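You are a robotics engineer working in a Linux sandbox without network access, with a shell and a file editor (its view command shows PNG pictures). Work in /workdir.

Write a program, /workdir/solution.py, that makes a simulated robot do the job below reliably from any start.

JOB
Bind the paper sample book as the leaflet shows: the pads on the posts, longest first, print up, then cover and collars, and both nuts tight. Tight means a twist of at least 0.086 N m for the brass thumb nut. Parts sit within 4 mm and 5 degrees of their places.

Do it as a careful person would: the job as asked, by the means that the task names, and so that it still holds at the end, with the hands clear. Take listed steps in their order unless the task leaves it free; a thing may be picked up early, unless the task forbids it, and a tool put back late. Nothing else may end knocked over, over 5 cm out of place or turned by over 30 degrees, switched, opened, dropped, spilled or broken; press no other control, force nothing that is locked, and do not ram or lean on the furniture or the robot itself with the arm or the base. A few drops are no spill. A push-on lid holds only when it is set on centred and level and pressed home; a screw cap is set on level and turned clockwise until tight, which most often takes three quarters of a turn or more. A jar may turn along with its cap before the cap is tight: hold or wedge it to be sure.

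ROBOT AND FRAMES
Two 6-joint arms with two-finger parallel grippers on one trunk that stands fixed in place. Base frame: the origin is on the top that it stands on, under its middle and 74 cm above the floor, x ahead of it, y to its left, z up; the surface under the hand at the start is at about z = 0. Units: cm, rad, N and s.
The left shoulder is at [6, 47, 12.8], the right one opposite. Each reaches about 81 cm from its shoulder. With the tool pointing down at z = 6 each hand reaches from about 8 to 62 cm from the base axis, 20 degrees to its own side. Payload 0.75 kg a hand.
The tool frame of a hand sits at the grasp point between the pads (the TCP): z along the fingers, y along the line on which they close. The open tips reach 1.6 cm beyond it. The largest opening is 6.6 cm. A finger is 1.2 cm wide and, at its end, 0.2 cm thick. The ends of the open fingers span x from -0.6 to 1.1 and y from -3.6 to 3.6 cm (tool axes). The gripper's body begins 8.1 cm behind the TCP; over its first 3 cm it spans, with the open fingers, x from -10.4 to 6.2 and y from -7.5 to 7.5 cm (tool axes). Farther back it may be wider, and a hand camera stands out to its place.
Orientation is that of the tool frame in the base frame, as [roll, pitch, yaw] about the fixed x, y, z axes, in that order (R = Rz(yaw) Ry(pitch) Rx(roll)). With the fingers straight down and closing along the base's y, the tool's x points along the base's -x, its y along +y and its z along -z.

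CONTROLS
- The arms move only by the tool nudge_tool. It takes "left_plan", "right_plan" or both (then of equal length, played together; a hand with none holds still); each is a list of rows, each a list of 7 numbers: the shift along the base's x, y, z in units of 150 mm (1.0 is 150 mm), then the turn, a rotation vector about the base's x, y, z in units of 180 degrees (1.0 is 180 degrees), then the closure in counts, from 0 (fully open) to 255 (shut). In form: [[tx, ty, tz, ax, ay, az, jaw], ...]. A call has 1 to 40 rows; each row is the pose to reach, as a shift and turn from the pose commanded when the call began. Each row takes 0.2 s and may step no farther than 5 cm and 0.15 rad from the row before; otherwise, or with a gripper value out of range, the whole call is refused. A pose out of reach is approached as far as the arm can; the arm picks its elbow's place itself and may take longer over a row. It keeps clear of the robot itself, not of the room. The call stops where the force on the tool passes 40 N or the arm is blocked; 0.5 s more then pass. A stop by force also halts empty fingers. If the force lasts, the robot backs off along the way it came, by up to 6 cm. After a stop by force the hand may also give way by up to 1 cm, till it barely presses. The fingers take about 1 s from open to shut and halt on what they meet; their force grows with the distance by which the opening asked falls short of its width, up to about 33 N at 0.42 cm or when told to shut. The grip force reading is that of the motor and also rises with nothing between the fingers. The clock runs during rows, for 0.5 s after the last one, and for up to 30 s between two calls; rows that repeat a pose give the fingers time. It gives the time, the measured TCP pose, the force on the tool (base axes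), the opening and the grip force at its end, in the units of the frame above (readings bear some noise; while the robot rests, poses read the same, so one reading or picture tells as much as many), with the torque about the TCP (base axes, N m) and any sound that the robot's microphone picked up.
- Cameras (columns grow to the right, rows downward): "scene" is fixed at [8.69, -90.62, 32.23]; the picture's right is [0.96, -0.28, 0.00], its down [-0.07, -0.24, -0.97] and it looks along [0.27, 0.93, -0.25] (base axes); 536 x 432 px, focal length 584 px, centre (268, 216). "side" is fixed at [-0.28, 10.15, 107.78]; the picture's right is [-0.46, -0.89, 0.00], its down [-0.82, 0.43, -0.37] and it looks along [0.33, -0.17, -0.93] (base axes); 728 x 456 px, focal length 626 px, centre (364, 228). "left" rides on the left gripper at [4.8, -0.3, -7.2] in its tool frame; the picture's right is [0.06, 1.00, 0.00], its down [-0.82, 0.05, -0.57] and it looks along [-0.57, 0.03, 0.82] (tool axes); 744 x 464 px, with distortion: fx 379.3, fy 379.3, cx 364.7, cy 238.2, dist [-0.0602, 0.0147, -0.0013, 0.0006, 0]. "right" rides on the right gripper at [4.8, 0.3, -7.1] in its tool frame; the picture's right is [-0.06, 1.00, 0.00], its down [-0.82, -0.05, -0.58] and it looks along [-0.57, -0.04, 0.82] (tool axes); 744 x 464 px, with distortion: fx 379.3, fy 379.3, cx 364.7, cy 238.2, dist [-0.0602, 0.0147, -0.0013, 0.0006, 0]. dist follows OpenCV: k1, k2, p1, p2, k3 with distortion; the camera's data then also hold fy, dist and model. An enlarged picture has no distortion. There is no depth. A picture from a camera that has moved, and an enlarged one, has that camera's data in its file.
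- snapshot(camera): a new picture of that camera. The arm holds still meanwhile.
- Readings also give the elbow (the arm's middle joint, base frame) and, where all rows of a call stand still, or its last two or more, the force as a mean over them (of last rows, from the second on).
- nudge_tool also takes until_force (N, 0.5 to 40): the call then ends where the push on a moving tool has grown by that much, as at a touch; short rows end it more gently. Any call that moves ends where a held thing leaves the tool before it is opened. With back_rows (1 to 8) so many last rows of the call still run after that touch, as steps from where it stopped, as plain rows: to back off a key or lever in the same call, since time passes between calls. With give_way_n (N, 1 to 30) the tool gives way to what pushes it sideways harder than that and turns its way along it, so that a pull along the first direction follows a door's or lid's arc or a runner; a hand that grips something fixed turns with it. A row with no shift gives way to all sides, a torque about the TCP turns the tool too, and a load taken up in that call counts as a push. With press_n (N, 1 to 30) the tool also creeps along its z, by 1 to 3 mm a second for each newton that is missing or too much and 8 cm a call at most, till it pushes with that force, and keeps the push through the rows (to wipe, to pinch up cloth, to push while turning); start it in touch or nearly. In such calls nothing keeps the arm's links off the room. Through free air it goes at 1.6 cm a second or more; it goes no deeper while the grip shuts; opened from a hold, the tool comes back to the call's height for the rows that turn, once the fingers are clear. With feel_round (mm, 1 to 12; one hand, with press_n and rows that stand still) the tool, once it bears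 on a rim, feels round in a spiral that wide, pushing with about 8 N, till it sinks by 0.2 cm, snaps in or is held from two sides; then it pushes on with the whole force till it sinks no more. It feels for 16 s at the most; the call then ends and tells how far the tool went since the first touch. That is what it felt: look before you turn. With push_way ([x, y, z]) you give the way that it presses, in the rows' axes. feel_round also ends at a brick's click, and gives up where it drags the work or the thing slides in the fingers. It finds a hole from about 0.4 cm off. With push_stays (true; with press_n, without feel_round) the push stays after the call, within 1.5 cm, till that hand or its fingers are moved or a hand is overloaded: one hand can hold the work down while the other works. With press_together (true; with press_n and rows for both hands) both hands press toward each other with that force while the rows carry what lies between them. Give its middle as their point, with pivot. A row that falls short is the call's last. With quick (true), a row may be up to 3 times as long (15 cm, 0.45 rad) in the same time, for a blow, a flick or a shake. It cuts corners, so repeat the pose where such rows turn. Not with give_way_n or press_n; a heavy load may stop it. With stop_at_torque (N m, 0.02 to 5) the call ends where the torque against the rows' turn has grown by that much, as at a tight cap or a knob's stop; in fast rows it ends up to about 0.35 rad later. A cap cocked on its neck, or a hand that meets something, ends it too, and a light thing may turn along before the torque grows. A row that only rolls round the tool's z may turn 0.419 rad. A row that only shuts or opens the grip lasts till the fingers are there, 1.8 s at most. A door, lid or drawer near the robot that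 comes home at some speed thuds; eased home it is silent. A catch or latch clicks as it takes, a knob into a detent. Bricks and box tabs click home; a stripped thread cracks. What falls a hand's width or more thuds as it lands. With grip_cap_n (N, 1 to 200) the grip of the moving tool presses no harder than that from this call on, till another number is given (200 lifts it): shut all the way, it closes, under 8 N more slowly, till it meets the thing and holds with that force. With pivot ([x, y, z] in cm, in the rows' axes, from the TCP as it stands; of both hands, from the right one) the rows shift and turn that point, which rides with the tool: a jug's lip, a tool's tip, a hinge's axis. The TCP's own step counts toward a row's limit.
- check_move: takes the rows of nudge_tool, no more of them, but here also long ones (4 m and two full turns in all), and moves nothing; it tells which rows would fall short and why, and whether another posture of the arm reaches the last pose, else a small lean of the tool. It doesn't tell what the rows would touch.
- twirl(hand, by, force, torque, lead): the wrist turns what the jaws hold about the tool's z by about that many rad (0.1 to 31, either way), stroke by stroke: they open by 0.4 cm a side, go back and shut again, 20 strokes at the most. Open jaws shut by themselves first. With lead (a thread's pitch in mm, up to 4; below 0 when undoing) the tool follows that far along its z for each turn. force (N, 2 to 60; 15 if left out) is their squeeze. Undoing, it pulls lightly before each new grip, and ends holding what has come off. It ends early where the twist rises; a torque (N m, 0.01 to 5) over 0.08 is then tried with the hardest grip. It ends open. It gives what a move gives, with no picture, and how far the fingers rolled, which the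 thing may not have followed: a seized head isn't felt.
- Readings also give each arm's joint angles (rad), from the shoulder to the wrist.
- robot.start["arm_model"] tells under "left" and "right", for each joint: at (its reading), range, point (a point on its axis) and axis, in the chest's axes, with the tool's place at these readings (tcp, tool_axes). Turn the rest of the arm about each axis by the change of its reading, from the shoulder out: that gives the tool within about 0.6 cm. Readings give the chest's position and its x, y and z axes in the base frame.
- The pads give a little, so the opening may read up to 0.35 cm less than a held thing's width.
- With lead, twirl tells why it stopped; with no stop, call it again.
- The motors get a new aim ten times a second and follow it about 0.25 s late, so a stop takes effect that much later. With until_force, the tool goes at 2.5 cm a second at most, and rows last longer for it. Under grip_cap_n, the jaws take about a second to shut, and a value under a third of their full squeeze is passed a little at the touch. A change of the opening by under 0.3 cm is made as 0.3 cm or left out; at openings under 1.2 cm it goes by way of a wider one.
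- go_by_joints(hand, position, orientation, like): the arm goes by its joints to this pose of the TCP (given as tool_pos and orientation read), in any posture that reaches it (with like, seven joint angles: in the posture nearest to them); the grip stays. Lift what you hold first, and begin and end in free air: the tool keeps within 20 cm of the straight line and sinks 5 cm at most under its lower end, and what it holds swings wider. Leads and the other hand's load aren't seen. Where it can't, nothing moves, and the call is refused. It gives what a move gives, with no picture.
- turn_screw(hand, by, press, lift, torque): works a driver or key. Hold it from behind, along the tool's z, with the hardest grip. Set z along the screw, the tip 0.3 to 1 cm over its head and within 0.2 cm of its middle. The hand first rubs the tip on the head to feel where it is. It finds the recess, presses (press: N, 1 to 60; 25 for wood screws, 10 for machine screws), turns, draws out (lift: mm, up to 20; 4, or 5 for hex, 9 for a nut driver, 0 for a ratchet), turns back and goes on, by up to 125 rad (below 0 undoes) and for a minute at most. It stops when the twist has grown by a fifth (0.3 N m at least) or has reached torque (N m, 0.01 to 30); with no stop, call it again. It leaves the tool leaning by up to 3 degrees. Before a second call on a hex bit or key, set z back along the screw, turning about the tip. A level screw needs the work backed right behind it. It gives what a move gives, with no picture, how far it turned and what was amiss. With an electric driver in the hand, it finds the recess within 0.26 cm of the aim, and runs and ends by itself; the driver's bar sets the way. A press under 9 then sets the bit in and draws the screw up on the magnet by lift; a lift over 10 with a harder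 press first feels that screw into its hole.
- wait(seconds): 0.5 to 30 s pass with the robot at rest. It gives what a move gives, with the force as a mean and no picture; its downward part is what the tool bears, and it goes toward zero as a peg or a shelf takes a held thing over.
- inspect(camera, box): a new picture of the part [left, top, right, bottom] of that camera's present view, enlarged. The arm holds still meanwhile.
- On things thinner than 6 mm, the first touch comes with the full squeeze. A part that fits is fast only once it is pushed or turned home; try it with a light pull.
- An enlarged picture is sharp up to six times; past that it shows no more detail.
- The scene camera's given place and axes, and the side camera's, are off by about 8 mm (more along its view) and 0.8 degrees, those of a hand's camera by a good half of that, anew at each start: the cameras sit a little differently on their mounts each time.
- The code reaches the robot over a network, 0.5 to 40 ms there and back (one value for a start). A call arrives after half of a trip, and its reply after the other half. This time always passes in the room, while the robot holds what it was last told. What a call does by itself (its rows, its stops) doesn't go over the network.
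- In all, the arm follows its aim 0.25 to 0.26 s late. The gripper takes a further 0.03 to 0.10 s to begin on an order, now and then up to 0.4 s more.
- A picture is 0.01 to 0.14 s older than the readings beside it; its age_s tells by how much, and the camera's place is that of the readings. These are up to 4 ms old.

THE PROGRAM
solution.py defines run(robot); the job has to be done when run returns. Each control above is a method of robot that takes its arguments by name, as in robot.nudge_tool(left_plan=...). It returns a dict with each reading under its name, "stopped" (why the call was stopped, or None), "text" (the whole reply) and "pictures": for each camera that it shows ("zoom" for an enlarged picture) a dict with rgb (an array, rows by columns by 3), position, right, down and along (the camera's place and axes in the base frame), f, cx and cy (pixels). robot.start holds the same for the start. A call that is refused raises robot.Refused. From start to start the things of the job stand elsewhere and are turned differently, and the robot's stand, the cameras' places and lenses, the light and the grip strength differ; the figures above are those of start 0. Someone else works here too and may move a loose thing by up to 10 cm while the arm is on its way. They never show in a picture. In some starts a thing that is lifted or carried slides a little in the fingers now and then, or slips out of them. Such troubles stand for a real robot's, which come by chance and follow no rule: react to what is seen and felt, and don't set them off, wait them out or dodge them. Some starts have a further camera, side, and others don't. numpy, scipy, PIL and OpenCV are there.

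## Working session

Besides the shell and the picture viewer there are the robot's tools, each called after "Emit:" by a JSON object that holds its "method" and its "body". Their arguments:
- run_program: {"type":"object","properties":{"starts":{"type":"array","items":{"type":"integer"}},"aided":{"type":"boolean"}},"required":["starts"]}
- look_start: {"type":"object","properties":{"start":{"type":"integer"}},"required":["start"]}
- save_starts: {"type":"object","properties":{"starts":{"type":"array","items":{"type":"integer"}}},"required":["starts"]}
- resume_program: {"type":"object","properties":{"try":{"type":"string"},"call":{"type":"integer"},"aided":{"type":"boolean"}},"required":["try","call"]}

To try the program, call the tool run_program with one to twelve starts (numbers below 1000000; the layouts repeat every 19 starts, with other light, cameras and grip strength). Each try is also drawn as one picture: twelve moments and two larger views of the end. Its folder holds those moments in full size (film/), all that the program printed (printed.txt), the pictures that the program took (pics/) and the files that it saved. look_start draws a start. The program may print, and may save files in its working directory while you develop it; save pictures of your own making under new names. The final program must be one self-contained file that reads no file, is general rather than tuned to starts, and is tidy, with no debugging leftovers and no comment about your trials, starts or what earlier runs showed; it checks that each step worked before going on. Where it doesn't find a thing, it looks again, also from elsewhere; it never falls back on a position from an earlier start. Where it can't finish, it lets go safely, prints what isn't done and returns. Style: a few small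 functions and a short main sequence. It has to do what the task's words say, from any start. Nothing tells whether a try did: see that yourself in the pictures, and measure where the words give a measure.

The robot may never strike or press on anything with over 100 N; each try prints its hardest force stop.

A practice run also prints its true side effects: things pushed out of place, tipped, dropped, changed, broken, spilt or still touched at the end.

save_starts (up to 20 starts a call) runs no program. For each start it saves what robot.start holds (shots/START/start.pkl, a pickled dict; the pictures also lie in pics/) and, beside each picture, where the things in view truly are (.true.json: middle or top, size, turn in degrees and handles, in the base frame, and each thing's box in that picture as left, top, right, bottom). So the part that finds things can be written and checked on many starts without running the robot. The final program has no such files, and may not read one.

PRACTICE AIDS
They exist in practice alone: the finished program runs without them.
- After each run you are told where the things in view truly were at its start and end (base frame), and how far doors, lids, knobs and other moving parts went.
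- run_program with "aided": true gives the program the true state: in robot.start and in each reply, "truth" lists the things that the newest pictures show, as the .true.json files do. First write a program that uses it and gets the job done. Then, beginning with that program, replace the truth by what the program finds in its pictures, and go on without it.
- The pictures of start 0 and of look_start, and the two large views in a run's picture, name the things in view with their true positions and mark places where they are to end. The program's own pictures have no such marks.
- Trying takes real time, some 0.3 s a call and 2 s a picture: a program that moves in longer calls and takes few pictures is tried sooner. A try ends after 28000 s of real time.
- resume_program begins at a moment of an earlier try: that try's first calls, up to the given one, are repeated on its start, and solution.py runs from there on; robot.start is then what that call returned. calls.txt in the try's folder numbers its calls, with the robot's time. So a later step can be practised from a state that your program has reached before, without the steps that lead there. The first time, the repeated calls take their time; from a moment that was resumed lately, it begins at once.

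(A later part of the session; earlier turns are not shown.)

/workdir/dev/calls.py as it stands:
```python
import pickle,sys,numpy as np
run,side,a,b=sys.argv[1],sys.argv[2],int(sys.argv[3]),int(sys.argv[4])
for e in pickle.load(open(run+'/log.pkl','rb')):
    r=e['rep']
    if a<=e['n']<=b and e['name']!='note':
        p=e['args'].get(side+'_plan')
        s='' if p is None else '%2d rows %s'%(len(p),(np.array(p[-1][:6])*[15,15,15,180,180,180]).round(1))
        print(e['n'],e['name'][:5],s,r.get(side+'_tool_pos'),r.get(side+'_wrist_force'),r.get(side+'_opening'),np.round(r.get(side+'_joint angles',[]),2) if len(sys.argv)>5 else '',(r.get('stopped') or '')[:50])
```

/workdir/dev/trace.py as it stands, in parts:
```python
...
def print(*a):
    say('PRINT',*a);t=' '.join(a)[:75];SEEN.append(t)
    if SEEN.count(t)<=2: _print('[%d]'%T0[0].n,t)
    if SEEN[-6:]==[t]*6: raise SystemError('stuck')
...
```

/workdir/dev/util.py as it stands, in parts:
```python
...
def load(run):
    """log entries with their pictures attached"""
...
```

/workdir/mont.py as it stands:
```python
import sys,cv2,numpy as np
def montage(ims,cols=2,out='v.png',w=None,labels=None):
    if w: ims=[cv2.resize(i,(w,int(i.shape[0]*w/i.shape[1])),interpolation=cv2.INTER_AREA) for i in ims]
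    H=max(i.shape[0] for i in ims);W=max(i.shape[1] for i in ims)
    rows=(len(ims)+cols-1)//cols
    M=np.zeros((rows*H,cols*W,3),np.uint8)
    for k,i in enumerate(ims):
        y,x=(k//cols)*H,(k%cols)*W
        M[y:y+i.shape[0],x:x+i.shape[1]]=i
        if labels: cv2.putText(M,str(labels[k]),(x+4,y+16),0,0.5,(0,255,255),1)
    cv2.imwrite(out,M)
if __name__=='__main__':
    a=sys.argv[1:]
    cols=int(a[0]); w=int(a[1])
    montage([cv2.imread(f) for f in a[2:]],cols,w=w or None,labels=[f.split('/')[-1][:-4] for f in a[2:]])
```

```bash
cd /workdir && ls runs | tail -8; awk '/PLAN collar/{f=1} f' runs/027_start91/trace.txt | cut -c1-170 | head -150
```

```text
025_start74
025_start75
025_start76
026_start0
027_start78
027_start90
027_start91
027_start95
[321] PLAN collar right from [ 54.2 -35.9   0.4] 0.0 tilt 12.0 to [40.9 -1.3  7.2] 16.0 True
[324]   fit ok 1.00 [-0.7 -0.4 -0.6] [-0.  0. -0.] at [ 54.14 -35.93   0.31]
[326]   fit ok 1.00 [ 0.3 -0.1 -0.2] [0. 0. 0.] at [ 54.17 -35.94   0.29]
[329]   press [-1.5  0.3 -0.6] [0.2 0.  0.2] [-1.1, -0.4, 13.7]
[330]   grip 255 1.29 [ 54.   -35.85   1.72]
[332]   held ok 0.83 [ 1.8 -0.1  0.3] [0.4 0.2 0. ] at [ 54.3  -35.92   4.42]
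[335]   posts ok 0.95 [ 0.6 -0.4  0.3] [-0.  -0.  -0.1] at [40.89  0.49  1.02]
[335]   held ok 0.83 [-0.1 -0.   0.1] [-0.1 -0.1  0. ] at [41.78 -1.09 10.6 ]
[336]   hover [-0.2  1.9 18.2] [ 1.  -0.8  0.2]
[338]   sink 0.05 [40.51 -1.21 10.45] [-3.5, -5.1, -0.4]
[341]   settle [ 0.3 -0.  -2.2] [-0.7 -0.1  0.3]
[343]   sink 0.14 [40.53 -1.42  9.3 ] [-1.4, -1.3, 2.0]
[344]   held ok 0.82 [ 0.1  0.  -0.1] [ 0. -0.  0.] at [40.86 -1.43  7.9 ]
[345]   press [-0.1 -0.3  0.3] [-0.1 -0.2 -0.1] [6.4, 11.1, -0.1]
[349]   fit ok 0.85 [ 0.2 -0.4 -0.1] [-0.  0. -0.] at [40.92 -1.35  7.21]
[349] STATE 349
[352]   examine0 ok 1.00 [-0.2 -1.  -0.3] [ 0.  0. -0.] at [48.73  1.4   0.27]
[352] PLAN collar left from [48.7  1.4  0.3] 105.0 tilt 24.0 to [40.9  2.3  7.2] 46.0 True
[355]   fit ok 1.00 [-0.5  0.7 -0.4] [ 0.  0. -0.] at [48.68  1.46  0.23]
[357]   fit ok 0.75 [ 0.2 -0.1 -1.1] [ 0.  0. -0.] at [48.7   1.45  0.12]
[360]   press [-1.6  0.9  0.6] [-0.3 -0.  -0.3] [-1.0, 0.4, 7.5]
[361]   grip 255 1.36 [48.45  2.24  1.52]
[363]   held BAD 0.39 [ 0.1 -0.4  0.5] [-0.   0.2 -0. ] at [48.7   1.39  4.36]
[366]   posts BAD 0.69 [0.4 1.9 2.9] [-0.   0.  -0.5] at [40.97  0.71  1.29]
[366]   posts BAD 0.33 [ 0.3  1.9 -0. ] [-0.  0. -0.] at [40.96  0.7   1.  ]
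[366]   held ok 0.78 [-0.2 -0.2  1.3] [-0.1 -0.1 -0. ] at [41.9   2.86 11.23]
[368]   posts BAD 0.95 [-0.2  1.4 -0.1] [0.  0.  0.2] at [40.92  0.65  1.  ]
[368]   posts ok 0.89 [-0.3  1.3  0. ] [-0.  0.  0.] at [40.91  0.65  1.  ]
[368]   held ok 0.76 [ 0.  -0.1 -0.7] [ 0.4  0.3 -0. ] at [40.57  4.09  9.88]
[369]   hover [ 1.1  0.  18.3] [-1.3 -1.5 -0.1]
[372]   sink -0.04 [41.57  3.02 10.31] [-10.5, 9.1, -2.6]
[382]   settle [ 0.6  0.6 -5.3] [0.8 0.2 0.2]
[384]   sink -0.14 [41.46  3.11  8.97] [-10.7, 9.7, -1.8]
[385]   held ok 0.68 [-0.   0.1  0.5] [-0.1 -0.2 -0. ] at [40.88  2.58  7.67]
[386]   press [-0.8 -0.2  0.1] [0.3 0.2 0.1] [11.9, -11.0, 0.1]
[391]   fit ok 0.83 [-0.4  0.2  0.4] [-0.  0.  0.] at [40.86  2.46  7.24]
[391] STATE 391
[394]   examine0 ok 1.00 [-0.2 -1.6 -1.4] [-0. -0.  0.] at [ 40.73 -31.91   0.46]
[394] PLAN nut right from [ 40.7 -31.9   0.5] 0.0 tilt 0.0 to [11.  -1.   0.6] 45.0 False
[397]   fit ok 0.98 [-0.5  0.3  1.6] [ 0.  0. -0.] at [ 40.68 -31.88   0.62]
[399]   fit ok 0.95 [-0.4 -0.2  0.8] [-0. -0.  0.] at [ 40.64 -31.9    0.7 ]
[401]   press [-2.  -1.4 -1.1] [ 0.  -0.  -0.1] [0.7, 1.2, 12.0]
[402]   grip 255 1.38 [ 40.47 -32.12   1.57]
[404]   held ok 1.00 [ 0.3  0.  -0.1] [ 0.2 -0.7 -0. ] at [ 40.67 -31.99   4.75]
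[410]   press [ 1.  -0.3  0.1] [-0.1 -0.4 -0.2] [0.6, 0.2, 2.1]
[415]   examine0 ok 1.00 [ 1.2  0.6 -2.8] [ 0. -0.  0.] at [11.37 -0.94  0.32]
[415] PLAN nut left from [11.4 -0.9  0.3] -45.0 tilt 0.0 to [40.9  2.3  8.1] 1.0 True
[420]   fit ok 0.98 [-0.3 -0.3  2.3] [ 0. -0. -0.] at [11.34 -0.97  0.56]
[422]   fit ok 0.92 [ 0.1 -0.4  0.6] [-0. -0.  0.] at [11.34 -1.01  0.62]
[425]   press [-0.  -0.2 -0.3] [-0.2 -0.1  0. ] [-0.2, 0.2, 10.6]
[426]   grip 255 1.39 [11.32 -1.06  1.6 ]
[428]   held ok 1.00 [ 0.1 -0.   0.2] [-0.3 -0.2 -0. ] at [11.24 -1.17  4.54]
[431]   posts ok 0.91 [ 0.3 -1.1  0.4] [ 0.  -0.   0.2] at [40.94  0.53  1.05]
[431]   held ok 1.00 [ 0.2  0.  -0.5] [-0.1 -0.1  0. ] at [41.7   3.59 11.13]
[432]   hover [ 0.6 -2.6 17. ] [-1.5 -1.6  0.4]
[435]   sink -0.20 [40.96  2.22 10.14] [-8.1, 11.7, -2.7]
[437]   settle [-0.   0.4 -8.1] [ 0.9 -0.1  0.3]
[437]   sink 0.00 [40.91  2.35  9.53] [6.1, -7.3, 5.5]
[438]   held ok 1.00 [-0.4 -0.   0.9] [-0.6 -0.6  0. ] at [40.89  2.37  8.63]
[439]   roll -2.69 [40.86  2.32  9.56] [4.8, -5.3, 6.5] [0.01, 0.12, 0.01] 
[445]   fit ok 0.93 [0.2 0.6 1.2] [-0. -0.  0.] at [40.95  2.4   8.61]
[447]   roll 2.69 [40.99  2.37 11.12] [4.5, -6.9, 1.6] [0.06, 0.12, -0.03] 
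[450]   grip 255 1.39 [40.82  2.51  9.79]
[451]   roll -2.69 [40.78  2.37 10.32] [2.1, -3.7, 4.3] [0.03, -0.07, 0.03] 
[453]   fit ok 0.88 [-1.9  1.2  5.2] [ 0. -0.  0.] at [40.73  2.45  9.13]
[454]   roll 2.69 [40.87  2.53  9.39] [-0.7, 2.6, -3.6] [-0.14, -0.05, -0.03] 
[459]   grip 255 1.36 [41.11  2.31 11.3 ]
[460]   roll -2.69 [41.34  2.33 10.91] [7.8, -10.7, 7.8] [0.28, 0.05, 0.06] 
[462]   fit ok 0.85 [ 2.9  1.7 -0.6] [ 0. -0. -0.] at [41.21  2.5   9.07]
[463]   roll 2.69 [41.48  2.45  9.64] [11.0, -13.4, 1.9] [0.1, 0.13, -0.02] 
[466]   grip 255 1.41 [40.93  2.31 10.44]
[467]   roll -2.69 [40.85  2.32 10.4 ] [7.3, -9.1, 8.0] [0.27, 0.09, 0.01] 
[469]   fit ok 0.92 [-1.3  1.4 -0.6] [ 0. -0.  0.] at [40.79  2.48  9.01]
[470]   roll 2.69 [40.73  2.32  9.19] [8.2, -12.0, 1.4] [0.02, 0.1, -0.03] 
[472]   grip 255 1.42 [40.74  2.36 10.39]
[473]   roll -2.69 [40.79  2.3  10.26] [5.8, -6.6, 4.4] [0.2, 0.03, 0.03] 
[475]   fit ok 0.90 [-2.5  1.  -0.7] [ 0. -0.  0.] at [40.67  2.43  8.94]
[476]   roll 2.7 [40.63  2.3   9.19] [3.3, -3.6, -0.9] [-0.16, -0.06, -0.03] 
[481]   grip 255 0.0 [41.1   2.29 11.05]
[481] PRINT nut: the fingers missed it
[485]   fit ok 0.98 [ 0.1 -0.3  3.8] [-0. -0.  0.] at [40.94  2.3   8.87]
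[487]   roll 2.7 [41.11  2.4  11.36] [2.9, -5.4, 1.4] [0.05, 0.11, -0.04] 
[490]   grip 255 1.41 [40.92  2.23 10.26]
[491]   roll -2.69 [41.02  2.23 10.17] [7.9, -9.4, 8.2] [0.26, 0.0, 0.04] 
[493]   fit ok 0.88 [-0.8  0.8 -0.1] [ 0. -0.  0.] at [40.84  2.41  8.87]
[494]   roll 2.69 [40.6   2.07  9.19] [-2.6, 3.1, -3.4] [-0.12, -0.07, -0.03] 
[497]   grip 255 1.42 [40.9   2.44 10.18]
[498]   roll -2.69 [40.79  2.4  10.14] [7.9, -10.7, 8.7] [0.21, 0.01, 0.02] 
[500]   fit ok 0.90 [-1.4  1.7 -0.8] [ 0. -0.  0.] at [40.78  2.5   8.79]
[501]   roll 2.69 [40.68  2.37  9.16] [7.8, -9.3, 0.6] [-0.09, -0.01, -0.01] 
[504]   grip 255 1.4 [41.01  2.37 10.41]
[505]   roll 0.28 [41.03  2.37 10.39] [-8.4, 10.8, -6.0] [-0.23, -0.1, -0.08] STOP
[511]   twist 0.126 q5 0.09
[517]   twist 0.139 q5 -0.11
[523]   twist 0.096 q5 -0.33
[529]   twist 0.115 q5 -0.54
[535]   twist 0.161 q5 -0.74
[541]   twist 0.163 q5 -0.95
[543] STATE 543
[546]   examine0 ok 1.00 [-0.5 -0.2 -1.4] [ 0. -0.  0.] at [ 21.2  -28.27   0.46]
[546] PLAN FAIL nut [ 21.2 -28.3   0.5]
[548]   grip 255 0.0 [ 21.   -28.21   6.66]
[551]   press [-0.4  0.8  5.5] [ 0.7  0.  -0.2] [-0.2, 0.6, -0.3]
[551] DRAG stopped in row 3 (right hand): the force on the tool passed its limit at 58 N (the readings are from after the stop); the commanded pose is now the measured on
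[551] PRINT nut: stopped in row 3 (right hand): the force on the tool passed its limit at 58 N (the readings are from after the stop); the commanded pose is now the measu
[553] STATE 553
[555]   examine none
[555] PRINT nut: it is not where it was seen
[555] STATE 555
[589]   examine0 ok 1.00 [-0.1  0.3 -1. ] [ 0. -0.  0.] at [ 21.24 -28.22   0.5 ]
[589] PLAN FAIL nut [ 21.2 -28.2   0.5]
[591]   grip 255 0.0 [ 21.24 -28.38   6.7 ]
[593]   press [-2.7 -0.5  5.3] [0.1 0.3 0.3] [0.3, 1.5, 0.0]
[593] DRAG stopped in row 6 (right hand): the force on the tool passed its limit at 51 N (the readings are from after the stop); the commanded pose is now the measured on
[593] PRINT nut: stopped in row 6 (right hand): the force on the tool passed its limit at 51 N (the readings are from after the stop); the commanded pose is now the measu
[595] STATE 595
[599]   examine none
[599] PRINT nut: it is not where it was seen
[599] STATE 599
[601]   examine none
[601] PRINT nut: it is not where it was seen
[601] STATE 601
[635]   examine none
[635] PRINT nut: it is not where it was seen
[635] STATE 635
[639]   examine none
[639] PRINT nut: it is not where it was seen
[639] STATE 639
[673]   examine none
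[673] PRINT nut: it is not where it was seen
[673] STATE 673
[707]   examine none
[707] PRINT nut: it is not where it was seen
```

```bash
cd /workdir && awk '/PLAN nut/{f=1} f' runs/027_start95/trace.txt | cut -c1-170 | head -90; echo; awk '/PLAN nut/{f=1} f' runs/027_start90/trace.txt | cut -c1-170 | head -170
```

```text
[426] PLAN nut right from [ 41.4 -45.2   0.5] -0.0 tilt 0.0 to [40.9 -1.9  8.1] 0.0 True
[429]   fit ok 0.98 [-0.3  0.1  2. ] [0. 0. 0.] at [ 41.39 -45.18   0.68]
[431]   fit ok 1.00 [-0.4 -0.1  0.7] [ 0. -0.  0.] at [ 41.35 -45.19   0.75]
[434]   press [-4.  -0.3 -0.3] [ 0.2  0.7 -0. ] [-1.9, -1.2, 13.0]
[435]   grip 255 1.39 [ 40.99 -45.26   1.73]
[437]   held ok 0.97 [ 0.5 -0.1  0.7] [ 0.3 -0.8  0. ] at [ 41.29 -45.26   4.42]
[440]   posts BAD 0.90 [-0.1  0.3  0.2] [ 0.  0. -0.] at [40.86 -0.06  1.11]
[440]   posts BAD 0.92 [0.  0.3 0. ] [0. 0. 0.] at [40.87 -0.06  1.09]
[440]   held ok 0.90 [ 0.2  0.  -0.2] [ 0.  -0.3 -0. ] at [41.16 -2.55 10.74]
[442]   posts BAD 0.47 [ 0.7  0.4 -1.3] [-0.  0.  0.] at [40.94 -0.05  0.96]
[442]   posts BAD 0.60 [-3.5  0.4 -0. ] [ 0. -0. -0.] at [40.52 -0.05  1.09]
[442]   held ok 0.79 [ 0.2 -0.  -0.5] [ 0.1 -0.1 -0. ] at [40.34 -2.38 10.53]
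[444]   posts ok 0.91 [ 0.3  0.2 -0.2] [-0.  0. -0.] at [40.9  -0.07  1.07]
[444]   held ok 0.93 [-0.3 -0.   0.6] [ 0.2 -0.2 -0. ] at [41.8  -3.42 11.56]
[445]   hover [ 0.6 -0.3 19.2] [ 1.5 -1.4 -0. ]
[447]   sink -0.01 [40.36 -1.96 10.3 ] [-8.1, -11.7, -2.7]
[449]   settle [ 0.2 -0.  -2.8] [-0.  -0.6 -0. ]
[450]   sink 0.10 [40.48 -1.85  9.59] [3.6, 4.1, 6.7]
[451]   held ok 0.96 [-0.1  0.1  0.3] [ 0.3 -0.4 -0. ] at [40.85 -1.87  8.67]
[452]   roll -2.69 [40.84 -1.89  9.68] [-4.0, -9.0, -3.8] [0.27, -0.11, 0.03] 
[456]   fit ok 0.95 [-0.8 -0.1  1.7] [-0. -0. -0.] at [40.82 -1.88  8.69]
[458]   roll 2.69 [40.91 -2.18 10.62] [4.6, 5.8, 0.9] [-0.16, 0.07, -0.03] 
[463]   grip 255 1.28 [41.16 -1.69 10.62]
[464]   roll 2.16 [41.27 -1.68 11.51] [0.7, 0.0, 1.8] [-0.11, 0.08, 0.06] STOP
[464] PRINT nut: stopped in row 4 (right hand): the held thing left the tool; the commanded pose is now the measured one
[469]   fit ok 0.95 [-1.1 -0.3  1.5] [-0. -0. -0.] at [40.79 -1.9   8.67]
[471]   roll 2.7 [40.96 -2.19 11.75] [1.7, 2.4, 1.9] [-0.12, 0.11, -0.01] 
[474]   grip 255 1.43 [40.8  -1.79  9.9 ]
[475]   roll -2.69 [40.81 -1.75  9.87] [-2.1, -2.1, -1.4] [0.11, -0.1, 0.02] 
[477]   fit ok 1.00 [-0.9  0.9 -1.2] [-0. -0. -0.] at [40.81 -1.78  8.55]
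[478]   roll 2.7 [40.92 -1.84  8.59] [7.9, 10.5, 1.0] [-0.15, 0.03, -0.01] 
[480]   grip 255 1.38 [40.89 -1.78 10.03]
[481]   roll -2.69 [40.92 -1.74  9.8 ] [-2.7, -3.7, -3.1] [0.22, -0.06, 0.03] 
[483]   fit ok 0.95 [-0.1  0.4 -0.5] [-0. -0. -0.] at [40.89 -1.83  8.5 ]
[484]   roll 2.68 [42.18 -2.5   8.85] [1.2, -0.8, -2.5] [0.2, -0.15, -0.09] 
[486]   grip 255 1.41 [40.74 -1.92  9.7 ]
[487]   roll -2.69 [40.78 -1.83  9.53] [8.7, 10.9, 7.3] [-0.12, 0.16, 0.0] 
[489]   fit ok 0.88 [-0.9  0.6 -1. ] [-0. -0. -0.] at [40.81 -1.81  8.4 ]
[490]   roll 2.67 [42.6  -2.77  8.69] [11.2, -1.1, -6.5] [0.24, -0.34, -0.24] 
[492]   grip 255 1.39 [40.63 -1.96  9.8 ]
[493]   roll -2.69 [40.73 -1.96  9.74] [5.6, 7.8, 2.8] [0.04, -0.01, 0.02] 
[495]   fit ok 0.85 [-1.2  0.4 -0.5] [-0.  0. -0.] at [40.78 -1.83  8.35]
[496]   roll 2.69 [40.49 -2.06  8.63] [10.2, 12.8, 1.1] [-0.17, 0.05, 0.0] 
[501]   grip 255 1.41 [40.66 -1.91  9.76]
[502]   roll -2.69 [40.68 -1.8   9.79] [6.9, 9.2, 8.9] [-0.15, 0.02, 0.04] 
[504]   fit ok 0.77 [1.4 0.6 5.7] [-0. -0. -0.] at [41.04 -1.81  8.92]
[505]   roll 2.7 [40.92 -1.75  9.21] [5.2, 3.1, -1.0] [0.09, -0.12, -0.04] 
[509]   grip 255 1.39 [40.98 -1.91 10.  ]
[510]   roll -2.69 [40.9  -1.9   9.95] [7.0, 10.1, 8.3] [-0.15, -0.01, 0.04] 
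[512]   fit ok 0.77 [ 0.2  0.9 -0.4] [-0. -0. -0.] at [40.92 -1.78  8.88]
[513]   roll 2.69 [40.96 -1.98  8.83] [7.5, 7.1, 1.0] [-0.12, 0.13, -0.05] 
[518]   grip 255 1.38 [40.96 -1.78 10.17]
[519]   roll -2.62 [40.8  -1.57 10.12] [2.1, 2.5, 1.0] [-0.16, 0.11, -0.06] STOP
[525]   twist 0.115 q5 -2.81
[527]   fit ok 0.92 [-0.9  1.5 -6.7] [-0.  0. -0.] at [40.81 -1.72  8.21]

[466] PLAN nut right from [34.9 -6.6  0.5] 90.0 tilt 0.0 to [40.4 -1.7  8.1] 0.0 True
[469]   fit ok 0.90 [0.  0.8 2.1] [-0. -0.  0.] at [34.92 -6.56  0.68]
[471]   fit ok 0.65 [-0.4 -0.5 -0.8] [ 0. -0.  0.] at [34.88 -6.6   0.6 ]
[474]   press [-0.9 -0.9  1.2] [-0.1  0.  -0.3] [-9.0, -10.2, 7.6]
[475]   grip 255 1.37 [34.84 -6.64  1.71]
[477]   held ok 0.64 [-0.2 -3.7 11.1] [0.2 0.  0. ] at [34.87 -6.83  5.67]
[481]   posts BAD 0.94 [ 0.4 -0.2  0.2] [-0.   0.   0.2] at [4.039e+01 3.000e-02 1.170e+00]
[481]   posts BAD 0.89 [ 0.6 -0.2  0. ] [-0.  0.  0.] at [4.041e+01 3.000e-02 1.150e+00]
[481]   held ok 0.93 [ 4.5 -0.5 -8.7] [ 0.1 -0.3  0. ] at [41.36 -2.37  9.18]
[484]   posts BAD 0.77 [-0.1 -0.2  0.1] [-0.  0. -0.] at [4.035e+01 4.000e-02 1.170e+00]
[484]   posts BAD 0.64 [-1.2 -0.1  0. ] [ 0. -0. -0.] at [40.23  0.05  1.15]
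[484]   held ok 0.81 [ 0.2 -0.1 -0.4] [ 0.1  0.  -0. ] at [39.97 -1.8  11.33]
[486]   posts ok 0.82 [ 0.  -0.5  0.1] [-0.   0.   0.2] at [40.36  0.    1.16]
[486]   held ok 0.96 [-0.   0.   0.1] [ 0.3 -0.2  0. ] at [41.49 -3.25 11.38]
[487]   hover [ 1.   3.4 16.7] [ 2.  -1.4  0. ]
[489]   sink 0.08 [40.12 -1.58 10.43] [-8.6, -11.9, -3.3]
[499]   settle [-0.3 -0.1 -5.5] [-0.7 -0.4  0. ]
[500]   sink -0.03 [40.22 -1.84  9.51] [8.0, 7.9, 6.5]
[501]   held ok 0.93 [-0.3  0.   0.9] [ 0.3 -0.4  0. ] at [40.36 -1.84  8.75]
[502]   roll -2.7 [40.23 -1.8   9.49] [1.6, 2.5, 3.3] [0.03, 0.03, -0.02] 
[506]   fit ok 0.97 [-0.7 -0.8  0.6] [ 0. -0. -0.] at [40.3  -1.87  8.66]
[508]   roll 2.69 [40.46 -1.93  9.7 ] [7.8, 8.3, -0.2] [-0.05, 0.12, -0.03] 
[511]   grip 255 1.37 [40.34 -1.76  9.77]
[512]   roll -2.69 [40.37 -1.64  9.62] [1.1, 2.6, 2.2] [0.18, 0.06, 0.04] 
[514]   fit ok 0.83 [-0.4 -0.3 -0.4] [-0. -0. -0.] at [40.32 -1.82  8.62]
[515]   roll 2.68 [42.1  -2.36  8.7 ] [18.3, 12.0, 1.0] [-0.09, -0.14, -0.22] 
[520]   grip 255 1.41 [40.44 -1.69  9.89]
[521]   roll -2.69 [40.38 -1.53  9.82] [11.2, 12.0, 7.7] [-0.11, 0.05, 0.06] 
[523]   fit ok 0.90 [-0.4  0.5 -0.7] [-0.  0. -0.] at [40.32 -1.75  8.55]
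[524]   roll 2.7 [40.32 -1.69  8.58] [1.7, 2.0, -1.3] [-0.02, -0.1, -0.01] 
[526]   grip 255 1.37 [40.21 -1.84  9.79]
[527]   roll -2.69 [40.24 -1.81  9.7 ] [5.2, 5.8, 6.8] [-0.13, 0.03, 0.03] 
[529]   fit ok 0.77 [-0.6  0.1 -0.6] [-0.  0. -0.] at [40.31 -1.78  8.5 ]
[530]   roll 2.69 [40.31 -1.92  8.62] [10.5, 12.5, 3.2] [-0.07, 0.1, -0.04] 
[535]   grip 255 1.37 [40.38 -1.7  10.08]
[536]   roll -2.69 [40.34 -1.7  10.02] [-5.5, -7.7, -4.5] [0.17, -0.13, 0.05] 
[538]   fit ok 0.88 [-0.4 -0.1 -0.9] [-0.  0. -0.] at [40.33 -1.81  8.4 ]
[539]   roll 2.69 [40.28 -1.56  9.31] [7.8, 10.5, 2.3] [-0.08, 0.12, -0.01] 
[542]   grip 255 1.41 [40.3  -1.83  9.6 ]
[543]   roll -2.69 [40.27 -1.75  9.53] [8.6, 12.0, 8.3] [-0.08, 0.15, 0.03] 
[545]   fit ok 0.73 [-1.1 -0.  -0.6] [-0. -0.  0.] at [40.26 -1.8   8.34]
[546]   roll 2.68 [42.08 -2.88  8.63] [23.1, 15.3, 1.2] [-0.06, -0.11, -0.24] 
[551]   grip 255 0.0 [40.99 -1.61 10.12]
[551] PRINT nut: the fingers missed it
[556]   fit ok 0.97 [-0.3 -0.5 -2.4] [ 0. -0. -0.] at [40.34 -1.85  8.36]
[558]   roll 2.69 [40.61 -2.08 11.9 ] [-2.4, -2.8, 0.5] [0.1, -0.06, -0.01] 
[563]   grip 255 1.26 [40.72 -1.66  9.93]
[564]   roll 2.11 [41.22 -2.1  10.03] [-2.2, -3.7, 0.4] [-0.02, 0.05, 0.0] STOP
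[564] PRINT nut: stopped in row 5 (right hand): the held thing left the tool; the commanded pose is now the measured one
[569]   fit ok 1.00 [-0.5 -0.2 -2.3] [ 0. -0.  0.] at [40.31 -1.81  8.38]
[571]   roll 2.7 [40.45 -2.09  9.38] [-0.8, -0.1, -3.1] [0.12, -0.03, 0.0] 
[574]   grip 255 1.41 [40.36 -1.77  9.47]
[575]   roll -2.69 [40.37 -1.67  9.4 ] [9.0, 12.1, 5.7] [-0.09, 0.13, 0.03] 
[577]   fit ok 0.68 [-0.4  0.2 -0.6] [-0.  0. -0.] at [40.33 -1.78  8.32]
[578]   roll 2.68 [42.11 -2.59  8.7 ] [22.5, 15.4, 2.5] [-0.08, -0.13, -0.26] 
[583]   grip 255 1.41 [40.3  -1.72  9.97]
[584]   roll -2.07 [40.12 -1.45  9.6 ] [4.8, 6.7, -0.1] [0.02, 0.09, 0.07] STOP
[590]   twist 0.146 q5 -2.26
[596]   twist 0.09 q5 -2.48
[602]   twist 0.066 q5 -2.69
[604]   twist stopped in row 1 (right hand): the held thing left the tool; the commanded pose is now the measured one q5 -2.76
[604] PRINT nut: stopped in row 1 (right hand): the held thing left the tool; the commanded pose is now the measured one
[608]   fit ok 0.93 [-0.5 -0.2 -3.4] [ 0. -0. -0.] at [40.31 -1.81  8.26]
[610]   roll 2.69 [40.5  -1.81  9.66] [7.8, 9.8, 1.1] [-0.09, 0.13, -0.01] 
[613]   grip 255 1.41 [40.24 -1.73  9.56]
[614]   roll 2.58 [40.19 -1.82  9.69] [-7.2, -8.7, 0.1] [0.11, -0.16, -0.17] STOP
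[620]   twist 0.091 q5 2.40
[626]   twist 0.076 q5 2.18
[632]   twist 0.131 q5 1.98
[638]   twist 0.174 q5 1.77
[640] STATE 640
[643]   examine2 ok 1.00 [ 0.4  0.9 -4.4] [-0.  0. -0.] at [27.29 -7.41  0.16]
[643] PLAN nut right from [27.3 -7.4  0.2] 60.0 tilt 40.0 to [ 16.  -20.    0.6] -45.0 False
[646]   fit ok 0.97 [-2.1 -2.8  7.2] [ 0. -0.  0.] at [27.08 -7.7   0.88]
[648]   fit ok 0.92 [ 1.3  1.2 -0.2] [ 0. -0. -0.] at [27.21 -7.57  0.86]
[652]   press [0.5 1.1 5.4] [0.  0.2 0.4] [-4.3, -2.2, 13.7]
[653]   grip 255 1.41 [27.18 -7.89  2.72]
[655]   held ok 0.92 [1.4 2.2 2.8] [ 0.4  0.2 -0. ] at [27.83 -6.86  2.15]
[661]   press [-0.5 -0.6 -0.5] [ 0.   0.1 -0.1] [-2.6, -8.5, 10.6]
[666]   examine1 ok 0.92 [1.  1.2 2.7] [ 0.   0.  29.4] at [ 15.85 -19.63   0.87]
[666] PLAN nut right from [ 15.8 -19.6   0.9] -46.0 tilt 40.0 to [ 16.  -20.    0.6] -45.0 False
[669]   fit ok 0.98 [-1.9  1.1  0.7] [0.  0.  0.1] at [ 15.65 -19.52   0.94]
[671]   fit ok 0.88 [ 0.4 -0.5 -0.4] [ 0.  0. -1.] at [ 15.69 -19.57   0.9 ]
[675]   press [-0.9  1.7  0.2] [ 0.1 -0.   0.1] [0.0, -6.6, 1.0]
[676]   grip 255 1.37 [ 15.21 -18.98   2.16]
[678]   held ok 0.79 [ 0.9 -1.2  0.1] [ 0.1  0.  -1.3] at [ 15.8  -19.45   4.88]
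[683]   press [-0.3  0.3 -0.3] [ 0.3 -0.1  0.1] [-2.3, -12.4, 18.6]
[688]   examine0 ok 1.00 [-0.2  0.5 -1.7] [ 0. -0. -0.] at [ 16.23 -19.95   0.43]
[688] PLAN nut right from [ 16.2 -20.    0.4] 30.0 tilt 0.0 to [11.  -1.   0.6] 45.0 False
[691]   fit ok 1.00 [-0.2  0.2  1.7] [-0.  0. -0.] at [ 16.21 -19.93   0.6 ]
[693]   fit ok 0.95 [-0.  -0.2  1.2] [ 0. -0.  0.] at [ 16.2  -19.95   0.72]
[695]   press [ 0.9 -0.1 -0.4] [ 0.1 -0.2  0.5] [0.0, -1.0, 13.5]
[696]   grip 255 1.41 [ 16.32 -19.95   1.69]
[698]   held ok 0.97 [-0.2 -0.2  0.5] [ 1.5 -0.2 -0. ] at [ 16.33 -19.98   4.58]
[702]   press [-0.8 -1.3 -0.4] [-0.1  0.   0. ] [-0.4, 0.1, 14.5]
[707]   examine0 ok 1.00 [ 1.4 -0.1 -0.7] [ 0.  0. -0.] at [10.89 -1.26  0.53]
[707] PLAN nut left from [10.9 -1.3  0.5] -45.0 tilt 0.0 to [40.4  1.9  8.1] 0.0 True
[712]   fit ok 0.98 [0.3 1.3 0.3] [ 0. -0.  0.] at [10.92 -1.12  0.56]
[714]   fit ok 0.97 [ 0.3 -0.2  0.6] [ 0. -0.  0.] at [10.96 -1.14  0.61]
[716]   press [ 0.8 -0.1 -0.1] [ 0.1 -0.2 -0. ] [0.3, -2.0, 2.3]
[717]   grip 255 1.41 [11.06 -1.15  1.65]
[719]   held ok 1.00 [-0.2  0.2  0.7] [-0.1 -0.2 -0. ] at [10.99 -1.23  4.77]
[722]   posts BAD 0.61 [-0.2 -1.  -0. ] [ 0. -0. -0.] at [40.38  0.2   1.18]
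[722]   posts BAD 0.61 [-0.2 -1.  -0. ] [ 0. -0. -0.] at [40.38  0.2   1.18]
[722]   held ok 0.79 [ 0.2  0.  -0.4] [ 0.2 -0.2 -0. ] at [40.2   2.08 11.4 ]
[724]   posts ok 1.00 [ 1.1 -0.8  0. ] [-0.  0. -0.] at [40.5   0.22  1.18]
[724]   held ok 1.00 [ 0.1 -0.1 -0.2] [ 0.3 -0.1  0. ] at [41.38  2.8  11.35]
[725]   hover [ 1.  -0.6 13. ] [-1.3 -0.9 -0.1]
[726]   sink 0.00 [40.36  1.93 10.5 ] [-9.3, 11.8, -4.0]
[734]   settle [ 0.1  0.1 -8.8] [ 0.6 -0.1 -0.2]
[734]   sink -0.07 [40.6   2.02  9.62] [-2.8, 5.2, -1.9]
[735]   held ok 1.00 [-0.7  0.   1. ] [-0.4 -0.5  0. ] at [40.42  2.05  8.75]
[736]   roll -2.69 [40.23  1.92  9.9 ] [-5.2, 4.1, -3.8] [0.05, 0.2, 0.01] 
[742]   fit ok 0.97 [-0.5  0.1  1.5] [-0. -0.  0.] at [40.45  2.03  8.78]
[744]   roll 2.69 [40.49  1.98 12.08] [-2.6, 3.6, 0.0] [-0.01, -0.03, -0.03] 
[747]   grip 255 1.41 [40.4   2.05 10.03]
[748]   roll -2.69 [40.4   2.08  9.97] [7.5, -10.2, 8.3] [0.28, 0.08, 0.0] 
[750]   fit ok 0.93 [-2.4  1.2 -1.8] [0. 0. 0.] at [40.26  2.14  8.6 ]
[751]   roll 2.7 [40.47  2.28  8.72] [-2.2, 3.6, -3.0] [-0.13, -0.12, 0.0] 
[756]   grip 255 1.41 [40.44  2.01  9.91]
[757]   roll -2.68 [40.5   1.95  9.87] [9.0, -9.5, 7.5] [0.29, 0.12, 0.04] 
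[759]   fit ok 0.97 [-2.3  0.6 -0.9] [-0.  0. -0.] at [40.27  2.08  8.51]
[760]   roll 2.69 [40.59  1.92  8.65] [10.9, -13.2, 0.5] [0.12, 0.16, -0.03] 
[764]   grip 255 1.41 [40.4   2.02  9.78]
[765]   roll -2.69 [40.42  1.96  9.7 ] [-2.2, 2.6, -5.9] [-0.06, -0.16, 0.06] 
[767]   fit ok 1.00 [-2.7  0.8 -1.1] [-0.  0.  0.] at [40.23  2.1   8.4 ]
[768]   roll 2.69 [40.44  1.97  8.64] [9.2, -11.1, 1.0] [0.04, 0.14, 0.0] 
[770]   grip 255 1.41 [40.39  2.02  9.58]
[771]   roll -2.69 [40.43  2.03  9.6 ] [2.3, -2.6, 3.2] [0.11, -0.05, 0.02] 
[773]   fit ok 0.97 [-2.5  1.1  0. ] [-0.  0.  0.] at [40.25  2.13  8.4 ]
[774]   roll 2.7 [40.28  1.96  8.93] [4.4, -5.2, 0.4] [0.07, 0.01, -0.01] 
[776]   grip 255 1.41 [40.41  1.93  9.73]
[777]   roll -2.69 [40.54  1.94  9.6 ] [5.1, -6.1, 3.0] [0.24, 0.02, 0.03] 
[779]   fit ok 0.95 [-2.5  0.6 -0.7] [ 0. -0.  0.] at [40.25  2.08  8.33]
[780]   roll 2.69 [40.43  1.96  8.8 ] [-4.5, 5.0, -3.3] [-0.14, -0.08, -0.01] 
[782]   grip 255 1.41 [40.37  1.94  9.62]
[783]   roll -2.69 [40.57  1.93  9.47] [0.5, -0.1, -1.9] [-0.08, -0.16, 0.04] 
[785]   fit ok 0.92 [-2.4  1.5 -0.7] [-0.  0.  0.] at [40.26  2.17  8.26]
[786]   roll 2.7 [40.53  1.96  8.65] [-1.8, 3.6, -3.6] [-0.15, -0.06, 0.01] 
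[788]   grip 255 1.37 [40.43  2.06  9.4 ]
[789]   roll -0.24 [40.4   2.07  9.42] [-7.1, 9.0, -4.1] [-0.13, -0.14, -0.14] STOP
[795]   twist 0.157 q5 -0.42
[801]   twist 0.18 q5 -0.63
[804] PRINT The book is bound.
```

```bash
cd /workdir && cat an50.py; python an50.py runs/027_start90 right 500 532; python dev/calls.py runs/027_start90 right 508 526 j
```

```text
from dev.util import *
S=lib();run,side,a,b=sys.argv[1],sys.argv[2],int(sys.argv[3]),int(sys.argv[4])
L,P=load(run);arm=S.Arm(Fake(L),side)
cmd=arm.reading(L[0]['rep'])
for e in L[1:]:
    if e['name']!='nudge_tool': continue
    p=e['args'].get(side+'_plan')
    arm.take(e['rep'])
    if p is None: continue
    cmd=S.moved(cmd,np.array(p[-1][:6])*np.repeat([15,np.pi],3))
    txt=e['rep']['text']
    if e['rep']['stopped']: cmd=arm.reading(e['rep'])
    qc=arm.solve(cmd,arm.q,arm.chain)
    odd=[l for l in txt.split('\n') if 'reach' in l or 'short' in l or 'command' in l]
    if a<=e['n']<=b: print(e['n'],S.gap(arm.reading(e['rep']),cmd)[:3].round(2),None if qc is None else (1e3*(qc-arm.q)).round(),'q',arm.q[1:3].round(3),'str %.2f'%S.norm(arm.bearings(cmd)[0]),'lo %.0f'%(1e3*arm.trail(arm.q,-1)[1]),[o[:150] for o in odd])
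500 [0.23 0.25 0.95] [  3.  27. -85.  -6.  49.   6.] q [0.903 0.578] str 59.91 lo -43 []
502 [0.19 0.17 0.98] [  5. -20.   5. -12. -13.   1.] q [0.944 0.501] str 59.86 lo -43 []
503 [0.13 0.29 0.4 ] [  3. -15.  15. -11. -25.  10.] q [0.957 0.45 ] str 60.04 lo -43 []
504 [-0.01  0.01  2.39] [  2. -81.  72.  -6. -52.   7.] q [0.933 0.392] str 60.03 lo -42 []
505 [0.08 0.11 2.49] [  2. -26. -34.  -6.  19.  11.] q [0.718 0.798] str 58.15 lo -42 []
507 [0.27 0.27 0.39] [   3.   46. -102.   -7.   51.    8.] q [0.902 0.497] str 60.28 lo -43 []
508 [0.18 0.26 2.68] [  0. -86.  76.  -1. -59.  14.] q [1.033 0.32 ] str 60.28 lo -43 []
509 [0.08 0.32 2.57] [ -3. -70.  48.   2. -47.   2.] q [0.93  0.513] str 59.57 lo -43 []
510 [0.25 0.17 2.51] [  2. -73.  56.  -2. -56.   3.] q [0.885 0.597] str 59.01 lo -43 []
511 [0.23 0.21 1.24] [  1. -39.  34.   1. -40.   4.] q [0.881 0.612] str 59.06 lo -43 []
512 [0.23 0.07 1.39] [  6. -39.  29.  -9. -29.   4.] q [0.899 0.583] str 59.28 lo -43 []
513 [0.3  0.23 1.33] [  7. -23.   1. -16. -16.  14.] q [0.896 0.597] str 59.36 lo -43 []
515 [-1.57  0.99  1.97] [-23. -66.  60. -25. -33.  28.] q [0.92  0.573] str 59.14 lo -43 []
516 [-1.79  1.29  3.28] [-31. -82.  46. -22. -27.   7.] q [0.888 0.622] str 58.90 lo -43 []
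517 [-0.55  0.64  2.64] [-12. -65.  36.  -6. -38.   8.] q [0.865 0.606] str 59.08 lo -43 []
518 [ 0.14  0.1  -0.11] [  1. -25.  51.  -1. -50.   4.] q [0.868 0.617] str 58.90 lo -43 []
519 [0.31 0.11 0.23] [  2. -21.  33.   4. -40.  -0.] q [0.873 0.619] str 59.01 lo -43 []
520 [0.   0.33 1.  ] [ -3. -32.  28.  -2. -34.   5.] q [0.868 0.632] str 58.96 lo -43 []
521 [0.09 0.15 1.07] [  5. -26.  15. -14. -19.   1.] q [0.879 0.613] str 59.17 lo -43 []
522 [0.13 0.3  0.42] [  6. -19.  23. -21. -33.  15.] q [0.878 0.6  ] str 59.20 lo -43 []
524 [0.12 0.42 2.15] [ -2. -54.  32.  -2. -40.  10.] q [0.896 0.623] str 58.99 lo -43 []
525 [0.18 0.39 2.99] [ -4. -69.  32.   5. -43.  -3.] q [0.878 0.618] str 59.03 lo -43 []
526 [0.19 0.25 0.92] [  1. -31.  28.  -2. -37.   5.] q [0.87  0.631] str 58.96 lo -43 []
527 [0.18 0.2  1.01] [  5. -31.  27. -12. -33.  -0.] q [0.886 0.604] str 59.15 lo -43 []
528 [0.26 0.24 1.25] [  7. -24.   6. -18. -19.  12.] q [0.886 0.612] str 59.24 lo -43 []
530 [0.03 0.34 2.07] [ -1. -55.  35.  -5. -37.  12.] q [0.901 0.612] str 59.05 lo -43 []
531 [0.22 0.36 2.6 ] [ -2. -54.  16.   4. -30.  -2.] q [0.862 0.653] str 58.90 lo -43 []
532 [0.26 0.24 0.36] [  3. -19.  24.  -6. -36.   7.] q [0.872 0.617] str 59.09 lo -43 []
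508 nudge 26 rows [-1.000e-01 -0.000e+00 -0.000e+00 -1.300e+00  3.400e+00 -1.547e+02] [40.65, -1.73, 9.58] [7.8, 8.3, -0.2] 2.7 [ 0.91  1.02  0.    0.34  0.01  1.83 -2.69] 
509 nudge  4 rows [-0.2  0.2  0.1  1.8 -1.4 -0.7] [40.5, -1.59, 9.82] [10.5, 13.7, 2.0] 2.7 [ 0.92  0.93  0.    0.52  0.01  1.71 -2.69] 
510 nudge  4 rows [ 0.2 -0.2 -0.   1.4 -0.9 -0.2] [40.55, -1.6, 9.87] [10.0, 13.8, 1.5] 2.7 [ 0.92  0.88  0.    0.6   0.01  1.65 -2.69] 
511 nudge  6 rows [-0.1  0.1 -1.5 -1.3  0.7  0.1] [40.51, -1.57, 9.67] [-1.8, -2.9, 0.3] 1.37 [ 0.92  0.88  0.    0.61  0.01  1.64 -2.69] 
512 nudge 39 rows [ 0.  -0.  -0.  -0.2 -1.3 51.2] [40.54, -1.44, 9.52] [1.1, 2.6, 2.2] 1.37 [0.91 0.9  0.   0.59 0.03 1.65 2.69] 
513 nudge  6 rows [-0.   0.2 -0.3  0.4  0.9  0.2] [40.43, -1.43, 9.23] [0.4, -0.4, -0.6] 2.66 [0.91 0.9  0.   0.6  0.04 1.64 2.7 ] 
514 inspe  None None None [] 
515 nudge 39 rows [ -0.    0.    0.   -0.6   1.7 -50.8] [42.28, -2.17, 8.6] [18.3, 12.0, 1.0] 2.66 [ 0.89  0.92  0.    0.58  0.    1.63 -2.68] 
516 nudge  4 rows [-0.3 -0.2  1.7  0.8 -1.2 -2.8] [42.21, -2.64, 8.99] [21.6, 13.1, -4.0] 2.63 [ 0.89  0.89  0.    0.62 -0.01  1.62 -2.65] 
517 nudge  4 rows [-1.6  1.1  1.1  1.1  0.6  2.1] [39.37, -0.85, 10.73] [7.1, 6.2, 0.0] 2.7 [ 0.93  0.86  0.    0.61  0.03  1.65 -2.65] 
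518 nudge  4 rows [ 1.  -0.9 -3.2 -2.9  1.1 -1.1] [39.72, -1.23, 10.27] [1.0, 2.2, 2.6] 2.66 [ 0.93  0.87  0.    0.62  0.02  1.64 -2.66] 
519 nudge  4 rows [ 1.  -0.2 -0.   0.5 -0.9 -1. ] [40.53, -1.4, 9.9] [0.0, 0.2, 2.3] 2.66 [ 0.92  0.87  0.    0.62  0.02  1.62 -2.66] 
520 nudge  6 rows [-0.2  0.1  0.7  0.7 -0.2  0.3] [40.61, -1.5, 9.8] [8.0, 9.1, 8.7] 1.41 [ 0.92  0.87  0.    0.63  0.02  1.62 -2.65] 
521 nudge 39 rows [ 0.  -0.  -0.  -0.4 -2.2 53.2] [40.55, -1.33, 9.73] [11.2, 12.0, 7.7] 1.41 [0.91 0.88 0.   0.62 0.03 1.62 2.69] 
522 nudge  6 rows [-0.   0.1 -0.2  0.2  0.4  0.3] [40.51, -1.39, 10.21] [-0.7, -2.5, 0.6] 2.7 [0.91 0.88 0.   0.6  0.03 1.64 2.7 ] 
523 inspe  None None None [] 
524 nudge 39 rows [ -0.    0.    0.    0.    2.3 -50.7] [40.49, -1.5, 8.48] [1.7, 2.0, -1.3] 2.7 [ 0.91  0.9   0.    0.62  0.03  1.62 -2.7 ] 
525 nudge  4 rows [ 0.  -0.1  2.   0.6 -1.6 -0.5] [40.44, -1.61, 9.62] [-0.4, -0.5, -3.2] 2.7 [ 0.92  0.88  0.    0.62  0.02  1.64 -2.7 ] 
526 nudge  6 rows [-0.  -0.2 -2.  -1.6  1.5 -0. ] [40.38, -1.65, 9.69] [-8.3, -10.5, 0.9] 1.37 [ 0.92  0.87  0.    0.63  0.01  1.63 -2.69] 
```

```bash
cd /workdir && grep -l twirl runs/*/calls.txt | head; grep -l go_by_joints runs/*/calls.txt | head; ls dev; cat dev/devlog.py dev/util.py; python - <<'E'
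import pickle,glob
for r in sorted(glob.glob('runs/025_*'))[:8]:
    L=pickle.load(open(r+'/log.pkl','rb'));p=L[0]['rep']
    print(r,p['left_tool_pos'],p['left_orientation'],p['right_tool_pos'],p['right_orientation'])
E
```

```text
runs/019_start40/calls.txt
calls.py
collect1.py
collect2.py
devlog.py
exp1.py
exp2.py
exp3.py
kin.py
layouts.py
plot.py
simple.py
sub.py
t_shape.py
test1.py
test2.py
test3.py
test4.py
test5.py
test6.py
trace.py
util.py
import pickle, time
class Log:
    """dev wrapper: records calls and replies"""
    def __init__(s, robot):
        s._r=robot; s.log=[]; s.Refused=robot.Refused; s.start=robot.start; s.n=0
        s.log.append(dict(n=0,name='start',args={},rep=s._slim(robot.start)))
    def _slim(s,q):
        d={k:v for k,v in q.items() if k!='pictures'}
        d['pictures']={c:{k:v for k,v in p.items() if k!='rgb'} for c,p in q.get('pictures',{}).items()}
        return d
    def __getattr__(s,name):
        f=getattr(s._r,name)
        def g(**kw):
            s.n+=1
            q=f(**kw)
            s.log.append(dict(n=s.n,name=name,args=kw,rep=s._slim(q)))
            return q
        return g
    def note(s,tag,**kw):
        s.log.append(dict(n=s.n,name='note',tag=tag,args=kw,rep={}))
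    def save(s):
        pickle.dump(s.log,open('log.pkl','wb'))
import numpy as np, pickle, cv2, glob, json, os, sys
sys.path.insert(0,'/workdir')
np.set_printoptions(precision=3,suppress=True,linewidth=200)
from mont import montage
def load(run):
    """log entries with their pictures attached"""
    L=pickle.load(open(run+'/log.pkl','rb'))
    files=sorted((f for f in glob.glob(run+'/pics/*.png') if not os.path.basename(f).startswith('000')),key=lambda f:int(os.path.basename(f).split('_')[0]))
    total=sum(len(e['rep'].get('pictures',{})) for e in L[1:]); files=files[max(len(files)-total,0):]
    k=0; last=L[0]['rep']; out=[]; note={}
    for e in L[1:]:
        if e['name']=='note' and e['tag']=='pic': note=e['args']
        if 'left_tool_pos' in e['rep']: last=e['rep']
        for c,p in e['rep'].get('pictures',{}).items():
            if k>=len(files): break
            assert c in files[k],(c,files[k])
            out.append(dict(n=e['n'],cam=e['args'].get('camera'),kind=c,file=files[k],meta=p,read=last,note=note)); k+=1
    return L,out
def pic(e):
    p=dict(e['meta']); p['rgb']=cv2.imread(e['file'])[:,:,::-1].copy(); return p
class Fake:
    def __init__(s,L,run=None):
        s.start=dict(L[0]['rep'])
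        if run:
            s.start['pictures']={c:dict(p,rgb=cv2.imread(f'{run}/pics/000_{c}.png')[:,:,::-1].copy()) for c,p in s.start['pictures'].items()}
def lib(*names):
    import types
    m=types.ModuleType('S'); src=''.join(open(f).read() for f in sorted(glob.glob('/workdir/src/*.py')) if not names or os.path.basename(f)[0] in names)
    open('/tmp/lib_src.py','w').write(src)
    exec(compile(src,'/tmp/lib_src.py','exec'),m.__dict__); return m
def views(S,run,side,kinds=None):
    L,P=load(run); a=S.Arm(Fake(L),side); out=[]
    for e in P:
        if e['cam']!=side or (kinds and e['note'].get('what') not in kinds): continue
        a.take(e['read']); v=S.View(a,pic(e)); v.e=e; v.note=e['note']; out.append(v)
    sv=[v for v in out if v.note.get('what')=='survey']
    if sv: a.table=np.median(np.concatenate([S.tones(v.rgb[5:150:3,::3]).reshape(-1,3) for v in sv]),0)
    return L,a,out
def draw(S,v,fits,k=1,mask=True):
    im=cv2.resize(v.rgb[...,::-1],None,fx=k,fy=k,interpolation=cv2.INTER_CUBIC)
    if mask:
        c,_=cv2.findContours(cv2.resize(v.hidden,None,fx=k,fy=k),cv2.RETR_LIST,cv2.CHAIN_APPROX_NONE);cv2.drawContours(im,c,-1,(255,0,0),1)
    for f in fits:
        for p,h,s in zip(v.pixels(S.apply(f.pose,f.points)),f.hits,f.shown):
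            if s: cv2.circle(im,tuple(np.int32(((p+.5)*k-.5)*16)),20,(0,255,0) if h else (0,0,255),-1,cv2.LINE_AA,4)
    return im
def calibrated(S,run,kinds=None):
    CAL=pickle.load(open('/workdir/cal.pkl','rb'));arms=[];VV=[]
    for side,(e,l) in zip(('left','right'),CAL[run][0]):
        L,a,V=views(S,run,side,kinds);a.errors,a.lens=e.copy(),l;a.errors[:6]*=a.signs;arms.append(a);VV+=V
    for v in VV:v.place()
    return L,arms,VV,CAL[run][1]
def surveyed(S,run,kinds=None):
    """arms and views of a run that noted its calibration"""
    L,P=load(run);note=[e for e in L if e.get('tag')=='cal'][0]['args'];F=Fake(L,run)
    arms=[S.Arm(F,s) for s in ('left','right')]
    for a,(e,l) in zip(arms,note['cal']):
        a.errors,a.lens=e.copy(),l
        if int(os.path.basename(run)[:3])<=23: a.errors[:6]*=a.signs
    V=[]
    for e in P:
        if kinds and e['note'].get('what') not in kinds: continue
        a=arms[e['cam']=='right'];a.take(e['read']);v=S.View(a,pic(e));v.e=e;v.note=e['note'];V.append(v)
    for a in arms: a.table=np.median(np.concatenate([S.tones(v.rgb[5:150:3,::3]).reshape(-1,3) for v in V if v.note.get('what')=='survey' and v.arm is a]),0)
    return L,arms,V,note['places']
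def fits(S,run,want=''):
    """(entry, view) for each fit noted in a run"""
    L,P=load(run);F=Fake(L);P={e['n']:e for e in P};out=[];arms={}
    F=Fake(pickle.load(open(sorted(glob.glob("/workdir/runs/*_"+run.split("_")[-1]+"/log.pkl"))[0],"rb")))
    for e in pickle.load(open(run+'/fits.pkl','rb')):
        if want not in e['name'] or e['n'] not in P: continue
        a=S.Arm(F,e['side']);a.errors,a.lens,a.table=e['errors']*np.r_[a.signs if int(os.path.basename(run)[:3])<=23 else np.ones(6),np.ones(5)],e['lens'],e['table'];a.take(P[e['n']]['read'])
        out.append((e,S.View(a,pic(P[e['n']]))))
    return out
runs/025_start59 [34.88, 6.39, 21.23] [3.131, -0.009, -3.141] [36.55, -34.45, 29.51] [-3.136, -0.007, 3.138]
runs/025_start66 [35.22, 4.16, 21.1] [3.127, -0.009, 3.142] [28.13, -21.5, 32.16] [-3.133, -0.007, -3.14]
runs/025_start67 [41.13, 56.16, 20.11] [-3.133, -0.033, 3.142] [30.91, -34.77, 29.08] [-3.136, -0.007, -3.14]
runs/025_start68 [35.12, 4.82, 21.19] [3.129, -0.007, -3.141] [33.74, -24.77, 27.87] [-3.133, -0.008, -3.14]
runs/025_start69 [35.27, 3.63, 21.14] [3.127, -0.009, 3.142] [30.53, -17.92, 25.58] [-3.133, -0.006, -3.14]
runs/025_start70 [35.03, 5.48, 21.28] [3.131, -0.007, -3.141] [38.19, -26.55, 24.11] [-3.135, -0.009, -3.14]
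runs/025_start71 [39.61, 46.94, 23.37] [3.14, -0.01, -3.141] [40.91, -37.98, 23.82] [-3.138, -0.01, -3.14]
runs/025_start72 [39.6, 46.98, 24.39] [3.138, -0.01, -3.141] [34.81, -39.77, 24.83] [-3.138, -0.009, 3.141]
```

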